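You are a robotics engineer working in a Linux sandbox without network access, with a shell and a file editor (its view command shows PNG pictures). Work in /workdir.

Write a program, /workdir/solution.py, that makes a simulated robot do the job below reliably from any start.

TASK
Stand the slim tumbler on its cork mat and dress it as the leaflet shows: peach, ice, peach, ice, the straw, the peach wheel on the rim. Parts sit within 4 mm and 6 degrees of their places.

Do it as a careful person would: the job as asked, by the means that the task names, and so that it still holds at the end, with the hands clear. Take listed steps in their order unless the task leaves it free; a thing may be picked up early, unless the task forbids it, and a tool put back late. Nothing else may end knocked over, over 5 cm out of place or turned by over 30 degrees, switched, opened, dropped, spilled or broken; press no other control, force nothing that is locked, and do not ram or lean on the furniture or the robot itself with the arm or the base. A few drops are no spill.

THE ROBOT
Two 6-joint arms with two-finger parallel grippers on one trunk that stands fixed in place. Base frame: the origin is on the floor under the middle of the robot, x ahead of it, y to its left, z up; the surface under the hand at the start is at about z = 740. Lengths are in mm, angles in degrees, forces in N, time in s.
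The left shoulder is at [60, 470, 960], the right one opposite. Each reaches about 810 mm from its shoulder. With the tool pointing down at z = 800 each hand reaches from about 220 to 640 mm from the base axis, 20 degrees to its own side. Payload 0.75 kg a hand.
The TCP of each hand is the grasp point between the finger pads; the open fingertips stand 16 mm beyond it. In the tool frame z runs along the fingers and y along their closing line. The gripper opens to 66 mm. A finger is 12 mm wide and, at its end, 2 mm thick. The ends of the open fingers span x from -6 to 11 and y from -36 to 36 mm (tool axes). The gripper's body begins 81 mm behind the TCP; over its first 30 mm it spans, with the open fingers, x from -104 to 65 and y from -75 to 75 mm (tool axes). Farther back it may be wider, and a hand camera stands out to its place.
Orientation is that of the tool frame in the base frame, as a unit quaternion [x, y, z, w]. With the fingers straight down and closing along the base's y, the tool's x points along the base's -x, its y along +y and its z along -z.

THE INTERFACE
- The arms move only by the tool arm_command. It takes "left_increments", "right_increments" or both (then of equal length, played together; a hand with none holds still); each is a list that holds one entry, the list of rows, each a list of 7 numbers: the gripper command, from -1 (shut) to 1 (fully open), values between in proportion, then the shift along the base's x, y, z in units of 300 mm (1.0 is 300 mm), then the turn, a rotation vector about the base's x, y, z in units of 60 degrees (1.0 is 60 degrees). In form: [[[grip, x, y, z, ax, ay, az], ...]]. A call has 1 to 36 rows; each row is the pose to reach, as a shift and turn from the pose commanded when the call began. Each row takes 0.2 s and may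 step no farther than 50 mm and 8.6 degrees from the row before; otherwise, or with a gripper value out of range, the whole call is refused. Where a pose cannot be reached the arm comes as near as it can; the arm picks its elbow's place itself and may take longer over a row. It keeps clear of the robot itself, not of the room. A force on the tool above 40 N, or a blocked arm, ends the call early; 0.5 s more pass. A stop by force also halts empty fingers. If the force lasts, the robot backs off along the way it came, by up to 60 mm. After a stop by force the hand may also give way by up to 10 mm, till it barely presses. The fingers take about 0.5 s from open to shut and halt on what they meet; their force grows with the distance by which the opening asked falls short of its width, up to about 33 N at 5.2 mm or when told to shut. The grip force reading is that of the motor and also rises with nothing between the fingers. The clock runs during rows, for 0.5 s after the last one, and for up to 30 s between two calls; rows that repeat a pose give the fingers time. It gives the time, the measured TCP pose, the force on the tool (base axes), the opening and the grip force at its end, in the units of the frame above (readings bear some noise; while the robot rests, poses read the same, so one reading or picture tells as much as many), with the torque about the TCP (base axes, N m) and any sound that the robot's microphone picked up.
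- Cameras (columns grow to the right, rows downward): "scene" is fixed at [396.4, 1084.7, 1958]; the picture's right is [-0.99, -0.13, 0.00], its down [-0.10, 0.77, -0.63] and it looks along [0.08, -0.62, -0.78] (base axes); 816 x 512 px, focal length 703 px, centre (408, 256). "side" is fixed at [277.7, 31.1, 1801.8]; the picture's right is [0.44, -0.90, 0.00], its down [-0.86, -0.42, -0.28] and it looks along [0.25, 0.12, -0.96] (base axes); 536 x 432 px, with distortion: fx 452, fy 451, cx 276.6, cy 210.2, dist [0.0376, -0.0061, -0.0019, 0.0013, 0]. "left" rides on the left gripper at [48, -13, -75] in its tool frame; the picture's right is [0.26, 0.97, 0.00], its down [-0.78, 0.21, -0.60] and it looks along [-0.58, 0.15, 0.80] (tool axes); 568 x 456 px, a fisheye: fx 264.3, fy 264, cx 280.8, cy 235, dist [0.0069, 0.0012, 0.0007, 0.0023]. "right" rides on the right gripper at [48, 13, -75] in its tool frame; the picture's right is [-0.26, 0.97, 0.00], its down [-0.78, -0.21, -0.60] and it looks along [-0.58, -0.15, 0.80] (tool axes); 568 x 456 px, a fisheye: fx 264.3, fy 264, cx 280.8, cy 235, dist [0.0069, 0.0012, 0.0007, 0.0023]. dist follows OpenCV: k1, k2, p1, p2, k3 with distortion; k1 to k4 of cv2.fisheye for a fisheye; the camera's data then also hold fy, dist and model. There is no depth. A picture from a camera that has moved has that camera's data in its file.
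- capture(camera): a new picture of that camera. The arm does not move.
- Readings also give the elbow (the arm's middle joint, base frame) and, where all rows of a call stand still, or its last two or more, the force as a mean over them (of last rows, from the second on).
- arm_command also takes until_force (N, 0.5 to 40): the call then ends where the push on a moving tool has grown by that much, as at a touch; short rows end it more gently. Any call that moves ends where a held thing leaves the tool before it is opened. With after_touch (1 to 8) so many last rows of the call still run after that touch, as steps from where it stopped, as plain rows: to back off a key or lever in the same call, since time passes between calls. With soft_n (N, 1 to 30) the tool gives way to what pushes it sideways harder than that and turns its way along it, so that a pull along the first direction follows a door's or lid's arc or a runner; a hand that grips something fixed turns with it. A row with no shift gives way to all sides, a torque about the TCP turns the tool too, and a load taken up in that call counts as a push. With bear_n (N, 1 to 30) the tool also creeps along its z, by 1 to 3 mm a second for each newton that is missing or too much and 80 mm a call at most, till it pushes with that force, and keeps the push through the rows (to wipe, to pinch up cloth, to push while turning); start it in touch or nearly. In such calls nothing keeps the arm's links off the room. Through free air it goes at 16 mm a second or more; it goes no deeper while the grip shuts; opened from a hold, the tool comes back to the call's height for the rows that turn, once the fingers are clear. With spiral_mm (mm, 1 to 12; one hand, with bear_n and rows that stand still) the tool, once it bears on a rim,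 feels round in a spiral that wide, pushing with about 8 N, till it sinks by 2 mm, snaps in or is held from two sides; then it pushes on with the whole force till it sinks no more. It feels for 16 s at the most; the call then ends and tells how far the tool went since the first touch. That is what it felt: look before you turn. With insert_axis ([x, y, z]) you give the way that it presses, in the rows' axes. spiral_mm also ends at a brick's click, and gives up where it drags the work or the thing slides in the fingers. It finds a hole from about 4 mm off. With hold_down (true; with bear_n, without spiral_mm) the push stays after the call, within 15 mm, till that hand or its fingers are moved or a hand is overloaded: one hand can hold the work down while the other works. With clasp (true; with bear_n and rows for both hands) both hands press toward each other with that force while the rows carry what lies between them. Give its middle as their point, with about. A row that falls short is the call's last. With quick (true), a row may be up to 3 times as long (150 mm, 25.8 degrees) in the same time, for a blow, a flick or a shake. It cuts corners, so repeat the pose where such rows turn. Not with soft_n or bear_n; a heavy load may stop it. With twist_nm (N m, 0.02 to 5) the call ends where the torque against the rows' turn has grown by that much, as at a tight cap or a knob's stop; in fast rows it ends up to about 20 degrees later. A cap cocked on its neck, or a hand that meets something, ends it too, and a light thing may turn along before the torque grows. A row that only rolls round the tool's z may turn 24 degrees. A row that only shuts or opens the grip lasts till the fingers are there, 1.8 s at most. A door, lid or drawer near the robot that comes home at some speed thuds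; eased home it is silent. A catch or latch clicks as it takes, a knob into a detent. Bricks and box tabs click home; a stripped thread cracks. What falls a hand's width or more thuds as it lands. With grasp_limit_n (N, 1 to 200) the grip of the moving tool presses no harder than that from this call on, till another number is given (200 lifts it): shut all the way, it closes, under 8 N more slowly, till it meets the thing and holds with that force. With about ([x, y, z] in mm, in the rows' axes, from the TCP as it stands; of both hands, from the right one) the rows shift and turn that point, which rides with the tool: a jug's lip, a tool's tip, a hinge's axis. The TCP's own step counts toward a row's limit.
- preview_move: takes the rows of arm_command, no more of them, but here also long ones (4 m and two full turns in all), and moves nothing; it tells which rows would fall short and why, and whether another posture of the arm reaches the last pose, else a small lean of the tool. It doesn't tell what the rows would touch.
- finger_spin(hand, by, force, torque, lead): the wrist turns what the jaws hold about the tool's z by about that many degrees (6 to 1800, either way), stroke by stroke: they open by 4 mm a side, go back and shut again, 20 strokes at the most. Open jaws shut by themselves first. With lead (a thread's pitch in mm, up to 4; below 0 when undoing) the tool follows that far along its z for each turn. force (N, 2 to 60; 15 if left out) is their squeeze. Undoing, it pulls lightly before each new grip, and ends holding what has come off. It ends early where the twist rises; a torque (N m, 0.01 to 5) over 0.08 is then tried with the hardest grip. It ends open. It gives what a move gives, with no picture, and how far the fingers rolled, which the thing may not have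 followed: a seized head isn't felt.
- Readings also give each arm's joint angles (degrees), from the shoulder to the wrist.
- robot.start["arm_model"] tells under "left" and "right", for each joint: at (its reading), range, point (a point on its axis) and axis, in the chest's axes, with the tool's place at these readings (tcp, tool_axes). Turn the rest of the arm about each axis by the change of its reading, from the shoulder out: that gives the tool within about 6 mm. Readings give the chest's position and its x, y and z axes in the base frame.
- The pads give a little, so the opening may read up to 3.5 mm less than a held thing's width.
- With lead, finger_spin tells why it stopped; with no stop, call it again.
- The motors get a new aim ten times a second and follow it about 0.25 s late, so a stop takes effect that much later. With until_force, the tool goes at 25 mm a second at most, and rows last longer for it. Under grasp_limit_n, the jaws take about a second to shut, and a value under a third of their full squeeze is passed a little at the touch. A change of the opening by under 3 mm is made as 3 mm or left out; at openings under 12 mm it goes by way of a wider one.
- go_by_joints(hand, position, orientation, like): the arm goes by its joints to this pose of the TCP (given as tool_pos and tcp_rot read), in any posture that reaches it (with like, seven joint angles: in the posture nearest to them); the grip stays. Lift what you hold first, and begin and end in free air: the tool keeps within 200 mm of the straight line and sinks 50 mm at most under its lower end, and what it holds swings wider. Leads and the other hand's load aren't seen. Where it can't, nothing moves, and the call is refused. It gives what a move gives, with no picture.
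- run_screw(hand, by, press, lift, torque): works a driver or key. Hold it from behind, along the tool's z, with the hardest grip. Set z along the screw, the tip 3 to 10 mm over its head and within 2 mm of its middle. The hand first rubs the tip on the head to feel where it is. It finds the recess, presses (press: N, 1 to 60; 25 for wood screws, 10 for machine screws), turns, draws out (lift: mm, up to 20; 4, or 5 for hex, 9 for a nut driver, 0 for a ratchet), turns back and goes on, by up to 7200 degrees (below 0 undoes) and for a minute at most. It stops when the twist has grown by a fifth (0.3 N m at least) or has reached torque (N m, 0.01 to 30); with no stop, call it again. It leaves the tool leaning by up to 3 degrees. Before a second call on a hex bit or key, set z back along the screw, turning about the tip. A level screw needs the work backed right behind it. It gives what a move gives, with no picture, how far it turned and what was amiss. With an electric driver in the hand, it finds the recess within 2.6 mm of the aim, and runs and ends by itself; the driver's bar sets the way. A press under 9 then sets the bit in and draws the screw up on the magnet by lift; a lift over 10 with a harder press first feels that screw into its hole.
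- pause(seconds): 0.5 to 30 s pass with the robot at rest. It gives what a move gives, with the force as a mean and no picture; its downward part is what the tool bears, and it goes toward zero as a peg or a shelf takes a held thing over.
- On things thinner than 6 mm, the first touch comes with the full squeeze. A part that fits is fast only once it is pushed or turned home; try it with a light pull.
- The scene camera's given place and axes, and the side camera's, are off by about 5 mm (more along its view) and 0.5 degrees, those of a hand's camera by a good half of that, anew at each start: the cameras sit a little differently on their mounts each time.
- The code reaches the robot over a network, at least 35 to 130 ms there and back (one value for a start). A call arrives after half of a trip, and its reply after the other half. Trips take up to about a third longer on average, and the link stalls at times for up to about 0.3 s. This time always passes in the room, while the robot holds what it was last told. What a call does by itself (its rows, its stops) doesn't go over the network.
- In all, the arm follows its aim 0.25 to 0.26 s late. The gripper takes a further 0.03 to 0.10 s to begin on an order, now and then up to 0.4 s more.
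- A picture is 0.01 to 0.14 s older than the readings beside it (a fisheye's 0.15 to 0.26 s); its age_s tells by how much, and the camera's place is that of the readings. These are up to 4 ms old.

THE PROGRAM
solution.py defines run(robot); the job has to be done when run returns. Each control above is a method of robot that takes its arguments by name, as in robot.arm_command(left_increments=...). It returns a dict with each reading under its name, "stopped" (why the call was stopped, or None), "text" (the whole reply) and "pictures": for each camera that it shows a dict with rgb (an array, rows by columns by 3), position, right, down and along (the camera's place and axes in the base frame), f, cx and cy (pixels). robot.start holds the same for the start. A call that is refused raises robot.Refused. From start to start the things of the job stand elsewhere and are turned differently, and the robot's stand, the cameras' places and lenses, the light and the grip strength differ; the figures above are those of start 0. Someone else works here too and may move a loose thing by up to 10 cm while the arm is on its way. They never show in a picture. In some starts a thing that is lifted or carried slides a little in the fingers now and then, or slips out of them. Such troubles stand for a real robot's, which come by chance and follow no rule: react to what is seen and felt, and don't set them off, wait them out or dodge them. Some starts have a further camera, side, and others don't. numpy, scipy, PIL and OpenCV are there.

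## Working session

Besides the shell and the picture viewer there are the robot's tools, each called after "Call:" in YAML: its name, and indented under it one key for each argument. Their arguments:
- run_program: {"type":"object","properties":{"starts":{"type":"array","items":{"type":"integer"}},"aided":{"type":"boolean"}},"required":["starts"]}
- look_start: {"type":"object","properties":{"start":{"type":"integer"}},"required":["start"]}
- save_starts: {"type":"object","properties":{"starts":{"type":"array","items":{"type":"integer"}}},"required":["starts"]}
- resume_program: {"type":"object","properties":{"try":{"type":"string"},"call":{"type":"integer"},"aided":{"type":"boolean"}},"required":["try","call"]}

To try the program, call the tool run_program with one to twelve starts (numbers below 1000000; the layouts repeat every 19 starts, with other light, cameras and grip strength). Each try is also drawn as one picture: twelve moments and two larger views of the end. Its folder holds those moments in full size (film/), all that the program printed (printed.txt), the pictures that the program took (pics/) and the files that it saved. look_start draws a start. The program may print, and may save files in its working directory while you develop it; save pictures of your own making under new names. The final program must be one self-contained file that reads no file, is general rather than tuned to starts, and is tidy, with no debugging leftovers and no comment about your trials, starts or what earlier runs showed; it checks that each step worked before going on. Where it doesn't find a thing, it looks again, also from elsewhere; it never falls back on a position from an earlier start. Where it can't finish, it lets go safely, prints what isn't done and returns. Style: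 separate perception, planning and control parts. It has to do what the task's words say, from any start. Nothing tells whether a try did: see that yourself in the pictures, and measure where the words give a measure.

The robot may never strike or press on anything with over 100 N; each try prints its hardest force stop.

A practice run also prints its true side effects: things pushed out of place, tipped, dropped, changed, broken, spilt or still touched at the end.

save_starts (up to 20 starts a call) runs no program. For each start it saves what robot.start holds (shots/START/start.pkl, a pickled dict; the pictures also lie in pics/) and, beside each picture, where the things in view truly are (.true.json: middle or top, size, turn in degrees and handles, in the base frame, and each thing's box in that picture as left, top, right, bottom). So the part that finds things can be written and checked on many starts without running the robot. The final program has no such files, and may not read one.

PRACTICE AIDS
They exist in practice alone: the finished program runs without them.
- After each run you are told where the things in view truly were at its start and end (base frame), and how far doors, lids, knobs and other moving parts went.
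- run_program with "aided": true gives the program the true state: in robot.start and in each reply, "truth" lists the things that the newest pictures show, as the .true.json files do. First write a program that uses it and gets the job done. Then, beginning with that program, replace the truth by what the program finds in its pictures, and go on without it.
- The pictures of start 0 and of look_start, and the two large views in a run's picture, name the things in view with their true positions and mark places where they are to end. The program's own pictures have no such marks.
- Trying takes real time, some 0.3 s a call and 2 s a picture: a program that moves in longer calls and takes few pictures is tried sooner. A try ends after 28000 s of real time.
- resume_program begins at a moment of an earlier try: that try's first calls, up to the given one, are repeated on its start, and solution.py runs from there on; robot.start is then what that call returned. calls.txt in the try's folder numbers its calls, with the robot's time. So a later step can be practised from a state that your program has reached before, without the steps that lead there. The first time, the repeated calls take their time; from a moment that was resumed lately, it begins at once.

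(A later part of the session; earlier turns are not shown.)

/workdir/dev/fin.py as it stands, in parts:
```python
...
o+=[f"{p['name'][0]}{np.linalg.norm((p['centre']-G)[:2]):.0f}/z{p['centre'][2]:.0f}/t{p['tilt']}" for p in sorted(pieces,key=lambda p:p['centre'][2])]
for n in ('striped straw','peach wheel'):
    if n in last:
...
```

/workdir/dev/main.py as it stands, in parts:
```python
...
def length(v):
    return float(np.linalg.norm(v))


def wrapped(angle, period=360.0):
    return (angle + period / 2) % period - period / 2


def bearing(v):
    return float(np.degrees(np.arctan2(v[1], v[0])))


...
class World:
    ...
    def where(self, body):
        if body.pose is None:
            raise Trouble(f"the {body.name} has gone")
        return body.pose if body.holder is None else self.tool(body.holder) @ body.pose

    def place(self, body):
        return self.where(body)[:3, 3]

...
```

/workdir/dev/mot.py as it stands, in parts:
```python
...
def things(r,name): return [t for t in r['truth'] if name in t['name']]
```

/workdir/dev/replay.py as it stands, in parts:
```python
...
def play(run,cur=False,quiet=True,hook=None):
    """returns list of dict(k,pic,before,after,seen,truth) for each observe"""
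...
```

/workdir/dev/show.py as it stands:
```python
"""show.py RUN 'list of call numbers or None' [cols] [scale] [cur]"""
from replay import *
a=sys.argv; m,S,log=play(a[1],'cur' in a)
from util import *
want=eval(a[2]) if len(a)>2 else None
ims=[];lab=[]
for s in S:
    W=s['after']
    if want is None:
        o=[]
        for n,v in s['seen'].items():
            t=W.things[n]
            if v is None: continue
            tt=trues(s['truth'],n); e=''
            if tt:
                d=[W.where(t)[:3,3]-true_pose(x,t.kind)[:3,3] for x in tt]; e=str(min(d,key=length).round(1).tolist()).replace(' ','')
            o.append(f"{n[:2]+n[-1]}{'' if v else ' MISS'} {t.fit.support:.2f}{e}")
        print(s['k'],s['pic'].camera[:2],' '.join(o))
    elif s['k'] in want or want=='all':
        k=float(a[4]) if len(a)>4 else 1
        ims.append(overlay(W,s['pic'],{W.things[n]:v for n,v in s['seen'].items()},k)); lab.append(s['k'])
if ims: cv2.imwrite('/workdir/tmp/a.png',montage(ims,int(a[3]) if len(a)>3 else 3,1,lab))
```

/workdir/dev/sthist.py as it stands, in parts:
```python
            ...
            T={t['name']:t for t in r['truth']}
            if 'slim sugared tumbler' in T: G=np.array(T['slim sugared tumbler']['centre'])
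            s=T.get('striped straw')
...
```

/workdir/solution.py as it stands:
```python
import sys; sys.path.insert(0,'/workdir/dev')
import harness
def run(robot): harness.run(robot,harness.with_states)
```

```bash
cd /workdir/dev; cat > t23.py <<'EOF'
from replay import *
for run in sys.argv[1:]:
    m,S,log=play(run); print(run)
    for s in S:
        W=s['after']; w=W.things['wheel']; g=W.things['glass']
        if w.pose is None or g.pose is None: continue
        T=W.where(w); o=T[:3,3]-W.place(g)
        if m.length(o[:2])>40: continue
        tr={t['name']:t for t in s['truth']}; tw,tg=tr.get('peach wheel'),tr.get('slim sugared tumbler')
        e=f"{s['k']} {w.holder and 'H'} est r{m.length(o[:2]):.1f} az{m.bearing(o):.1f} z{o[2]:.1f} yaw{m.wrapped(m.bearing(T[:3,0]),180):.1f} seen{s['seen'].get('wheel')}/{s['seen'].get('glass')}"
        if tw and tg:
            d=np.subtract(tw['centre'],tg['centre']); e+=f" | true r{m.length(d[:2]):.1f} az{m.bearing(d):.1f} z{d[2]-80} yaw{m.wrapped(tw['yaw'],180)} t{tw['tilt']} g{tg['centre']}"
        print(' ',e)
EOF
python t23.py 59/23 59/13 59/19; python show.py 59/16 None | awk '$1>=20 && $1<=40' | cut -c1-150;  python show.py 59/20 None | awk '($1>=24 && $1<=90) || ($1>=262 && $1<=275) || ($1>=430 && $1<=440)' | cut -c1-170
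```

```text
59/23
  386 H est r27.9 az83.0 z53.0 yaw89.4 seenTrue/True | true r28.3 az81.9 z55.0 yaw89.0 t0 g[574.0, 238.0, 825.0]
  395 H est r27.2 az89.2 z31.1 yaw88.9 seenTrue/True | true r28.0 az88.0 z32.0 yaw89.0 t1 g[574.0, 238.0, 825.0]
  403 H est r28.9 az91.6 z29.4 yaw88.7 seenTrue/True | true r29.0 az90.0 z30.0 yaw88.0 t1 g[574.0, 238.0, 825.0]
  408 H est r27.7 az89.1 z15.5 yaw89.0 seenTrue/True | true r28.0 az88.0 z17.0 yaw89.0 t2 g[574.0, 238.0, 825.0]
  413 H est r27.7 az90.9 z7.8 yaw89.2 seenTrue/True | true r28.0 az90.0 z9.0 yaw89.0 t3 g[574.0, 238.0, 825.0]
  418 None est r27.3 az86.5 z4.0 yaw87.0 seenTrue/True | true r28.1 az85.9 z4.0 yaw88.0 t0 g[574.0, 238.0, 825.0]
  420 None est r27.7 az86.3 z3.6 yaw87.3 seenTrue/True | true r28.1 az85.9 z4.0 yaw88.0 t0 g[574.0, 238.0, 825.0]
  427 None est r27.3 az86.2 z3.4 yaw87.3 seenTrue/True | true r28.1 az85.9 z4.0 yaw88.0 t0 g[574.0, 238.0, 825.0]
  431 None est r27.1 az86.2 z3.1 yaw87.4 seenTrue/True | true r28.1 az85.9 z4.0 yaw88.0 t0 g[574.0, 238.0, 825.0]
  436 None est r27.1 az86.3 z2.8 yaw87.5 seenTrue/True | true r28.1 az85.9 z4.0 yaw88.0 t0 g[574.0, 238.0, 825.0]
  441 H est r26.7 az88.1 z41.5 yaw86.7 seenTrue/True | true r27.0 az87.9 z43.0 yaw87.0 t0 g[574.0, 238.0, 825.0]
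  443 H est r27.3 az85.6 z52.1 yaw88.0 seenTrue/True | true r27.2 az83.7 z54.0 yaw88.0 t0 g[574.0, 238.0, 825.0]
  449 H est r28.7 az89.8 z29.7 yaw87.8 seenTrue/True | true r29.0 az88.0 z31.0 yaw88.0 t1 g[574.0, 238.0, 825.0]
  455 H est r28.1 az90.5 z31.0 yaw88.1 seenTrue/True | true r28.0 az90.0 z32.0 yaw88.0 t1 g[574.0, 238.0, 825.0]
  461 H est r28.1 az90.7 z17.3 yaw88.1 seenTrue/True | true r28.0 az90.0 z19.0 yaw88.0 t2 g[574.0, 238.0, 825.0]
  466 H est r28.3 az87.6 z7.6 yaw88.5 seenTrue/True | true r28.1 az85.9 z9.0 yaw88.0 t4 g[574.0, 238.0, 825.0]
  471 None est r26.5 az82.1 z2.8 yaw86.7 seenTrue/True | true r27.3 az81.6 z4.0 yaw87.0 t0 g[574.0, 238.0, 825.0]
  473 None est r26.5 az82.1 z2.8 yaw86.7 seenNone/True | true r27.3 az81.6 z4.0 yaw87.0 t0 g[574.0, 238.0, 825.0]
  474 None est r26.5 az82.1 z2.8 yaw86.7 seenNone/True | true r27.3 az81.6 z4.0 yaw87.0 t0 g[574.0, 238.0, 825.0]
  476 None est r26.8 az82.0 z2.9 yaw87.0 seenTrue/True | true r27.3 az81.6 z4.0 yaw87.0 t0 g[574.0, 238.0, 825.0]
  480 None est r26.8 az82.0 z2.8 yaw87.0 seenTrue/True | true r27.3 az81.6 z4.0 yaw87.0 t0 g[574.0, 238.0, 825.0]
59/13
  415 H est r27.0 az124.8 z54.2 yaw-51.5 seenTrue/True | true r27.5 az123.1 z56.0 yaw-52.0 t1 g[545.0, 229.0, 825.0]
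  423 H est r26.5 az127.3 z31.4 yaw-51.8 seenTrue/True | true r27.2 az126.0 z34.0 yaw-52.0 t1 g[545.0, 229.0, 825.0]
  428 H est r26.3 az128.8 z29.5 yaw-51.7 seenTrue/True | true r27.2 az126.0 z32.0 yaw-52.0 t1 g[545.0, 229.0, 825.0]
  431 H est r27.1 az126.9 z16.6 yaw-51.8 seenTrue/True | true r28.0 az124.8 z19.0 yaw-52.0 t1 g[545.0, 229.0, 825.0]
  437 H est r27.4 az128.2 z7.6 yaw-51.4 seenTrue/True | true r27.8 az127.7 z10.0 yaw-52.0 t2 g[545.0, 229.0, 825.0]
  442 None est r27.2 az125.0 z3.0 yaw-51.1 seenTrue/True | true r27.5 az123.1 z4.0 yaw-52.0 t0 g[545.0, 229.0, 825.0]
  444 None est r27.2 az125.6 z3.1 yaw-51.1 seenTrue/True | true r27.5 az123.1 z4.0 yaw-52.0 t0 g[545.0, 229.0, 825.0]
  445 None est r27.2 az125.7 z3.1 yaw-51.1 seenTrue/True | true r27.5 az123.1 z4.0 yaw-52.0 t0 g[545.0, 229.0, 825.0]
  447 None est r27.3 az125.8 z3.1 yaw-51.2 seenTrue/True | true r27.5 az123.1 z4.0 yaw-52.0 t0 g[545.0, 229.0, 825.0]
  451 None est r27.3 az125.7 z2.9 yaw-51.2 seenTrue/True | true r27.5 az123.1 z4.0 yaw-52.0 t0 g[545.0, 229.0, 825.0]
59/19
  443 H est r23.6 az166.5 z52.0 yaw-15.5 seenTrue/True | true r23.5 az167.7 z53.0 yaw-16.0 t2 g[588.0, 240.0, 825.0]
  449 H est r28.3 az165.5 z30.0 yaw-15.0 seenTrue/True | true r28.9 az166.0 z31.0 yaw-15.0 t1 g[588.0, 240.0, 825.0]
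  451 H est r28.3 az165.2 z31.5 yaw-15.2 seenTrue/True | true r28.9 az166.0 z33.0 yaw-15.0 t1 g[588.0, 240.0, 825.0]
  458 H est r28.0 az164.0 z17.7 yaw-15.1 seenTrue/True | true r27.9 az165.5 z24.0 yaw-15.0 t4 g[588.0, 240.0, 825.0]
  463 H est r28.6 az164.8 z7.6 yaw-15.0 seenFalse/True | true r27.9 az165.5 z14.0 yaw-15.0 t1 g[587.0, 240.0, 825.0]
  468 None est r29.7 az166.4 z5.8 yaw-14.7 seenTrue/True | true r26.7 az167.0 z4.0 yaw-15.0 t0 g[588.0, 240.0, 825.0]
  470 None est r27.3 az165.4 z3.0 yaw-14.8 seenTrue/True | true r26.7 az167.0 z4.0 yaw-15.0 t0 g[588.0, 240.0, 825.0]
  471 None est r27.2 az165.3 z2.8 yaw-14.8 seenTrue/True | true r26.7 az167.0 z4.0 yaw-15.0 t0 g[588.0, 240.0, 825.0]
  473 None est r27.3 az165.2 z2.7 yaw-14.9 seenTrue/True | true r26.7 az167.0 z4.0 yaw-15.0 t0 g[588.0, 240.0, 825.0]
  477 None est r27.2 az165.2 z2.7 yaw-14.9 seenTrue/True | true r26.7 az167.0 z4.0 yaw-15.0 t0 g[588.0, 240.0, 825.0]
21 le mat 0.92[1.9,-3.1,0.3] gls 0.97[3.6,-2.4,-0.2] pan 0.97[2.8,-2.0,-0.4]
23 le mat 1.00[0.6,-1.8,0.3] gls 0.99[4.3,-1.1,-0.2] pan 1.00[1.5,-0.8,-0.4] std 1.00[1.4,-5.0,-0.4]
26 le mat 1.00[0.6,-1.6,0.3] gls 0.97[2.4,-1.8,0.6] pan 1.00[1.4,-0.7,-0.4] std 1.00[1.3,-4.8,-0.4]
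28 le mat 1.00[0.7,-1.5,0.3] gls 0.97[2.2,-1.3,-0.2] pan 1.00[1.5,-0.6,-0.3] std 1.00[1.3,-4.7,-0.4]
35 le mat 0.99[0.6,-2.1,0.3] gls 0.95[1.9,-1.9,-0.9] pan 0.97[1.7,-1.3,-0.3] std 1.00[0.5,-5.6,-0.4]
37 le mat 1.00[1.5,-2.1,0.3] gls 0.82[1.5,-1.9,-0.3] pan 1.00[2.7,-1.2,-0.3] std 0.97[1.3,-5.4,-0.5]
39 le mat 0.96[0.2,-1.9,0.3] bod 0.94[-1.5,-2.5,0.1] std 0.98[0.3,-5.4,-0.5]
27 le mat 0.97[1.2,3.9,-0.2] gls 0.75[2.4,5.4,-0.0] std 0.96[2.2,2.7,0.2]
33 le mat 0.96[0.9,3.9,-0.2] gls 0.77[2.0,4.1,0.3] std 1.00[1.9,2.8,0.2]
39 le mat 0.89[0.8,4.0,-0.2] gls MISS 0.46[3.8,4.6,-0.2] std 1.00[1.9,3.0,0.1]
41 le mat 0.70[0.9,3.9,-0.2] bod MISS 0.47[1.6,2.7,0.3] pan 0.99[2.4,5.1,0.3] std 1.00[1.5,3.0,0.1]
```

```bash
cd /workdir/dev; grep -v "load\|prime\|pinch\|  straw\|  wheel" ../runs/059_start20/dbg.txt | cut -c1-100 | head -24; python - <<'EOF'
from replay import *
m,S,log=play('59/20',quiet=True); print(len(S),S[-1]['k'],len(log))
for k in range(36,50): print(k+1,log[k][0],log[k][1].get('camera'),end='; ')
EOF
```

```text
[18] took glass off [-0.3 -0.2 -1.4] width 57.1
[39] Trying again, as the glass is not where it was.
[63] took glass off [-0.4 -0.1  1. ] width 57.1
[87] glass offset [-0.4 -0.6 -0.5]
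[89] gone board 0.49
[111] took peach 1 off [-0.1  0.5 -0.4] width 26.2
[139] in glass peach 1 0.61 (array([  -2.8,    3.9, -130.8]), -5)
[159] took ice 1 off [-0.9  0.8  0.2] width 30.4
[184] in glass ice 1 0.62 (array([  -0.5,   -3.9, -100.6]), 42)
[200] took peach 2 off [ 0.3  0.6 -1.7] width 26.6
[235] in glass peach 2 0.66 (array([  2.5,   7.9, -70.2]), -21)
[253] took ice 2 off [-0.6 -0.9 -0.1] width 31.6
[271] Trying again, as the glass is not where it was.
[299] in glass ice 2 0.33 (array([  4. ,   3.5, -39.9]), -21)
[327] took straw off [-0.2  0.5 -1. ] width 5.5
[414] took straw off [1.1 0.5 0.3] width 5.8
[418] gap 164.0 [2.7 3.8 4.1 7.3]
[436] Trying again, as the glass is not where it was.
[440] gap 164.0 [2.7 3.8 4.1 7.3]
[509] Trying again, as the straw has slipped out of the fingers.
[512] straw in glass 0.2 1.9 [-21.8   2.  -51.1]
[530] took straw off [ 0.4  0.6 -0.7] width 5.5
[539] straw in glass 0.17 1.8 [-20.3   1.6 -51. ]
[565] took wheel off [ 1.  -1.1  0.6] width 9.6
DIVERGED at 41 capture capture
13 41 606
37 arm_command None; 38 arm_command None; 39 capture left; 40 arm_command None; 41 capture left; 42 capture side; 43 arm_command None; 44 capture left; 45 arm_command None; 46 capture left; 47 arm_command None; 48 arm_command None; 49 arm_command None; 50 arm_command None; 
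```

```bash
cd /workdir && wc -l src/*.py && cat dev/build.py && cat dev/ed.py && cat src/p1_geometry.py
```

```text
  166 src/p1_geometry.py
  601 src/p2_perception.py
  124 src/p3_eyes.py
  195 src/p4_planning.py
  128 src/p5_control.py
  548 src/p6_job.py
 1762 total
import glob,sys
src='\n'.join(open(f).read().rstrip('\n')+'\n\n' for f in sorted(glob.glob('/workdir/src/p*.py'))).rstrip('\n')+'\n'
open('/workdir/dev/main.py','w').write(src)
if 'final' in sys.argv: open('/workdir/solution.py','w').write(''.join(l for l in src.splitlines(True) if not l.rstrip().endswith('# dbg')))
p1,p2,p3,p4,p5,p6=[f'/workdir/src/{x}.py' for x in 'p1_geometry p2_perception p3_eyes p4_planning p5_control p6_job'.split()]
def sub(f,a,b,n=1):
    s=open(f).read(); assert s.count(a)>=1,(f,a); assert n==0 or s.count(a)==1,('ambiguous',a); open(f,'w').write(s.replace(a,b))
def between(f,a,b,new):
    s=open(f).read(); i=s.index(a); j=s.index(b,i) if b else len(s); open(f,'w').write(s[:i]+new+s[j:])
"""Dresses the peach drink glass: tumbler on its mat, peach, ice, peach, ice, straw, wheel.

Perception fits the outlines of the things to the pictures. One Kalman filter holds their
poses together with the errors of the cameras and of the arms' readings. Planning picks
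hand poses that are in reach and clear of the things. Control drives the soft arms to
such poses. The job runs the steps, checks each one and repeats what went wrong.

Lengths are in mm and angles in degrees. A pose is a 4x4 matrix. A twist is a small shift
and a small turn about the pose's own origin.
"""
import itertools
from collections import defaultdict
from contextlib import suppress
from dataclasses import dataclass, replace
from functools import lru_cache, partial

import cv2
import numpy as np
from scipy.ndimage import map_coordinates
from scipy.spatial.transform import Rotation


class Trouble(Exception):
    """A step did not work out."""


# ======================================================================================
# Geometry
# ======================================================================================

TABLE = 740.0
UP = np.array([0.0, 0.0, 1.0])
SIDES = ("left", "right")


def unit(v):
    v = np.asarray(v, float)
    return v / np.maximum(np.linalg.norm(v, axis=-1, keepdims=True), 1e-12)


def length(v):
    return float(np.linalg.norm(v))


def wrapped(angle, period=360.0):
    return (angle + period / 2) % period - period / 2


def bearing(v):
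    return float(np.degrees(np.arctan2(v[1], v[0])))


def direction(heading):
    return np.array([np.cos(np.radians(heading)), np.sin(np.radians(heading)), 0.0])


def angle_between(a, b):
    return float(np.degrees(np.arccos(np.clip(unit(a) @ unit(b), -1, 1))))


def turn(vector):
    return cv2.Rodrigues(np.radians(np.asarray(vector, float)))[0]


def turn_onto(a, b):
    """The smallest rotation that brings direction a onto direction b."""
    return turn(unit(np.cross(a, b)) * angle_between(a, b))


def from_axes(axes):
    u, _, vt = np.linalg.svd(np.array(axes, float).T)
    return u @ vt


def pose(position=(0, 0, 0), rotation=np.eye(3)):
    T = np.eye(4)
    T[:3, :3], T[:3, 3] = rotation, position
    return T


def inverse(T):
    return pose(-T[:3, :3].T @ T[:3, 3], T[:3, :3].T)


def placed(T, points):
    return np.asarray(points, float) @ T[:3, :3].T + T[:3, 3]


def shifted(T, shift):
    return pose(T[:3, 3] + shift, T[:3, :3])


def swung(T, pivot, vector):
    R = turn(vector)
    return pose(pivot - R @ pivot, R) @ T


def nudged(T, twist):
    return pose(T[:3, 3] + twist[:3], turn(twist[3:]) @ T[:3, :3])


def twist_between(A, B):
    spin = Rotation.from_matrix(B[:3, :3] @ A[:3, :3].T).as_rotvec(degrees=True)
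    return np.r_[B[:3, 3] - A[:3, 3], spin]


def twists_at(offset, twists):
    """Twists (as columns) of a rigid body, told about a point that lies offset away."""
    swing = np.cross(np.radians(twists[3:].T), offset).T
    return np.vstack([twists[:3] + swing, twists[3:]])


def ring(radius, z, count=48):
    return np.array([radius * direction(a) + z * UP for a in np.arange(count) * 360 / count])


def rounded_rectangle(a, b, radius, z):
    corners = [(1, 1), (-1, 1), (-1, -1), (1, -1)]
    return np.array([[sx * (a / 2 - radius), sy * (b / 2 - radius), z] + radius * direction(90 * k + s)
                     for k, (sx, sy) in enumerate(corners) for s in np.linspace(0, 90, 5)])


def rounded_cube(side, radius):
    layers = []
    for sign, slope in itertools.product((-1, 1), np.radians([0, 30, 60, 90])):
        inset = radius * (1 - np.cos(slope))
        z = sign * (side / 2 - radius * (1 - np.sin(slope)))
        layers.append(rounded_rectangle(side - 2 * inset, side - 2 * inset, radius - inset, z))
    return np.vstack(layers)


class Kinematics:
    """One arm's six joints, from the model that the robot gives."""
    JOINTS = [0, 1, 3, 4, 5, 6]

    def __init__(self, start, side):
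        model, chest = start["arm_model"][side], np.array(start["chest position"])
        self.rest = np.array(model["at"])[self.JOINTS]
        self.limits = np.array(model["range"])[self.JOINTS]
        self.points = np.array(model["point"])[self.JOINTS] + chest
        self.axes = unit(np.array(model["axis"])[self.JOINTS])
        self.rest_pose = pose(np.array(model["tcp"]) + chest, from_axes(model["tool_axes"]))
        self.shoulder = self.points[1]

    def forward(self, joints):
        """The tool's pose, its twist per degree of each joint, and the joints' places."""
        T, axes, points = np.eye(4), [], []
        for axis, point, angle in zip(self.axes, self.points, joints - self.rest):
            axes.append(T[:3, :3] @ axis)
            points.append(placed(T, point))
            R = turn(axis * angle)
            T = T @ pose(point - R @ point, R)
        T, axes, points = T @ self.rest_pose, np.array(axes), np.array(points)
        return T, np.vstack([np.radians(np.cross(axes, T[:3, 3] - points)).T, axes.T]), points

    def solve(self, goal, joints):
        """The joints nearest to the given ones that bring the tool to the goal."""
        joints = np.array(joints, float)
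        for _ in range(40):
            T, J, _ = self.forward(joints)
            step = np.linalg.solve(J.T @ J + 1e-4 * np.eye(6), J.T @ twist_between(T, goal))
            joints += step * min(1.0, 15 / max(abs(step).max(), 1e-9))
            if abs(step).max() < 1e-3:
                break
        return joints
```

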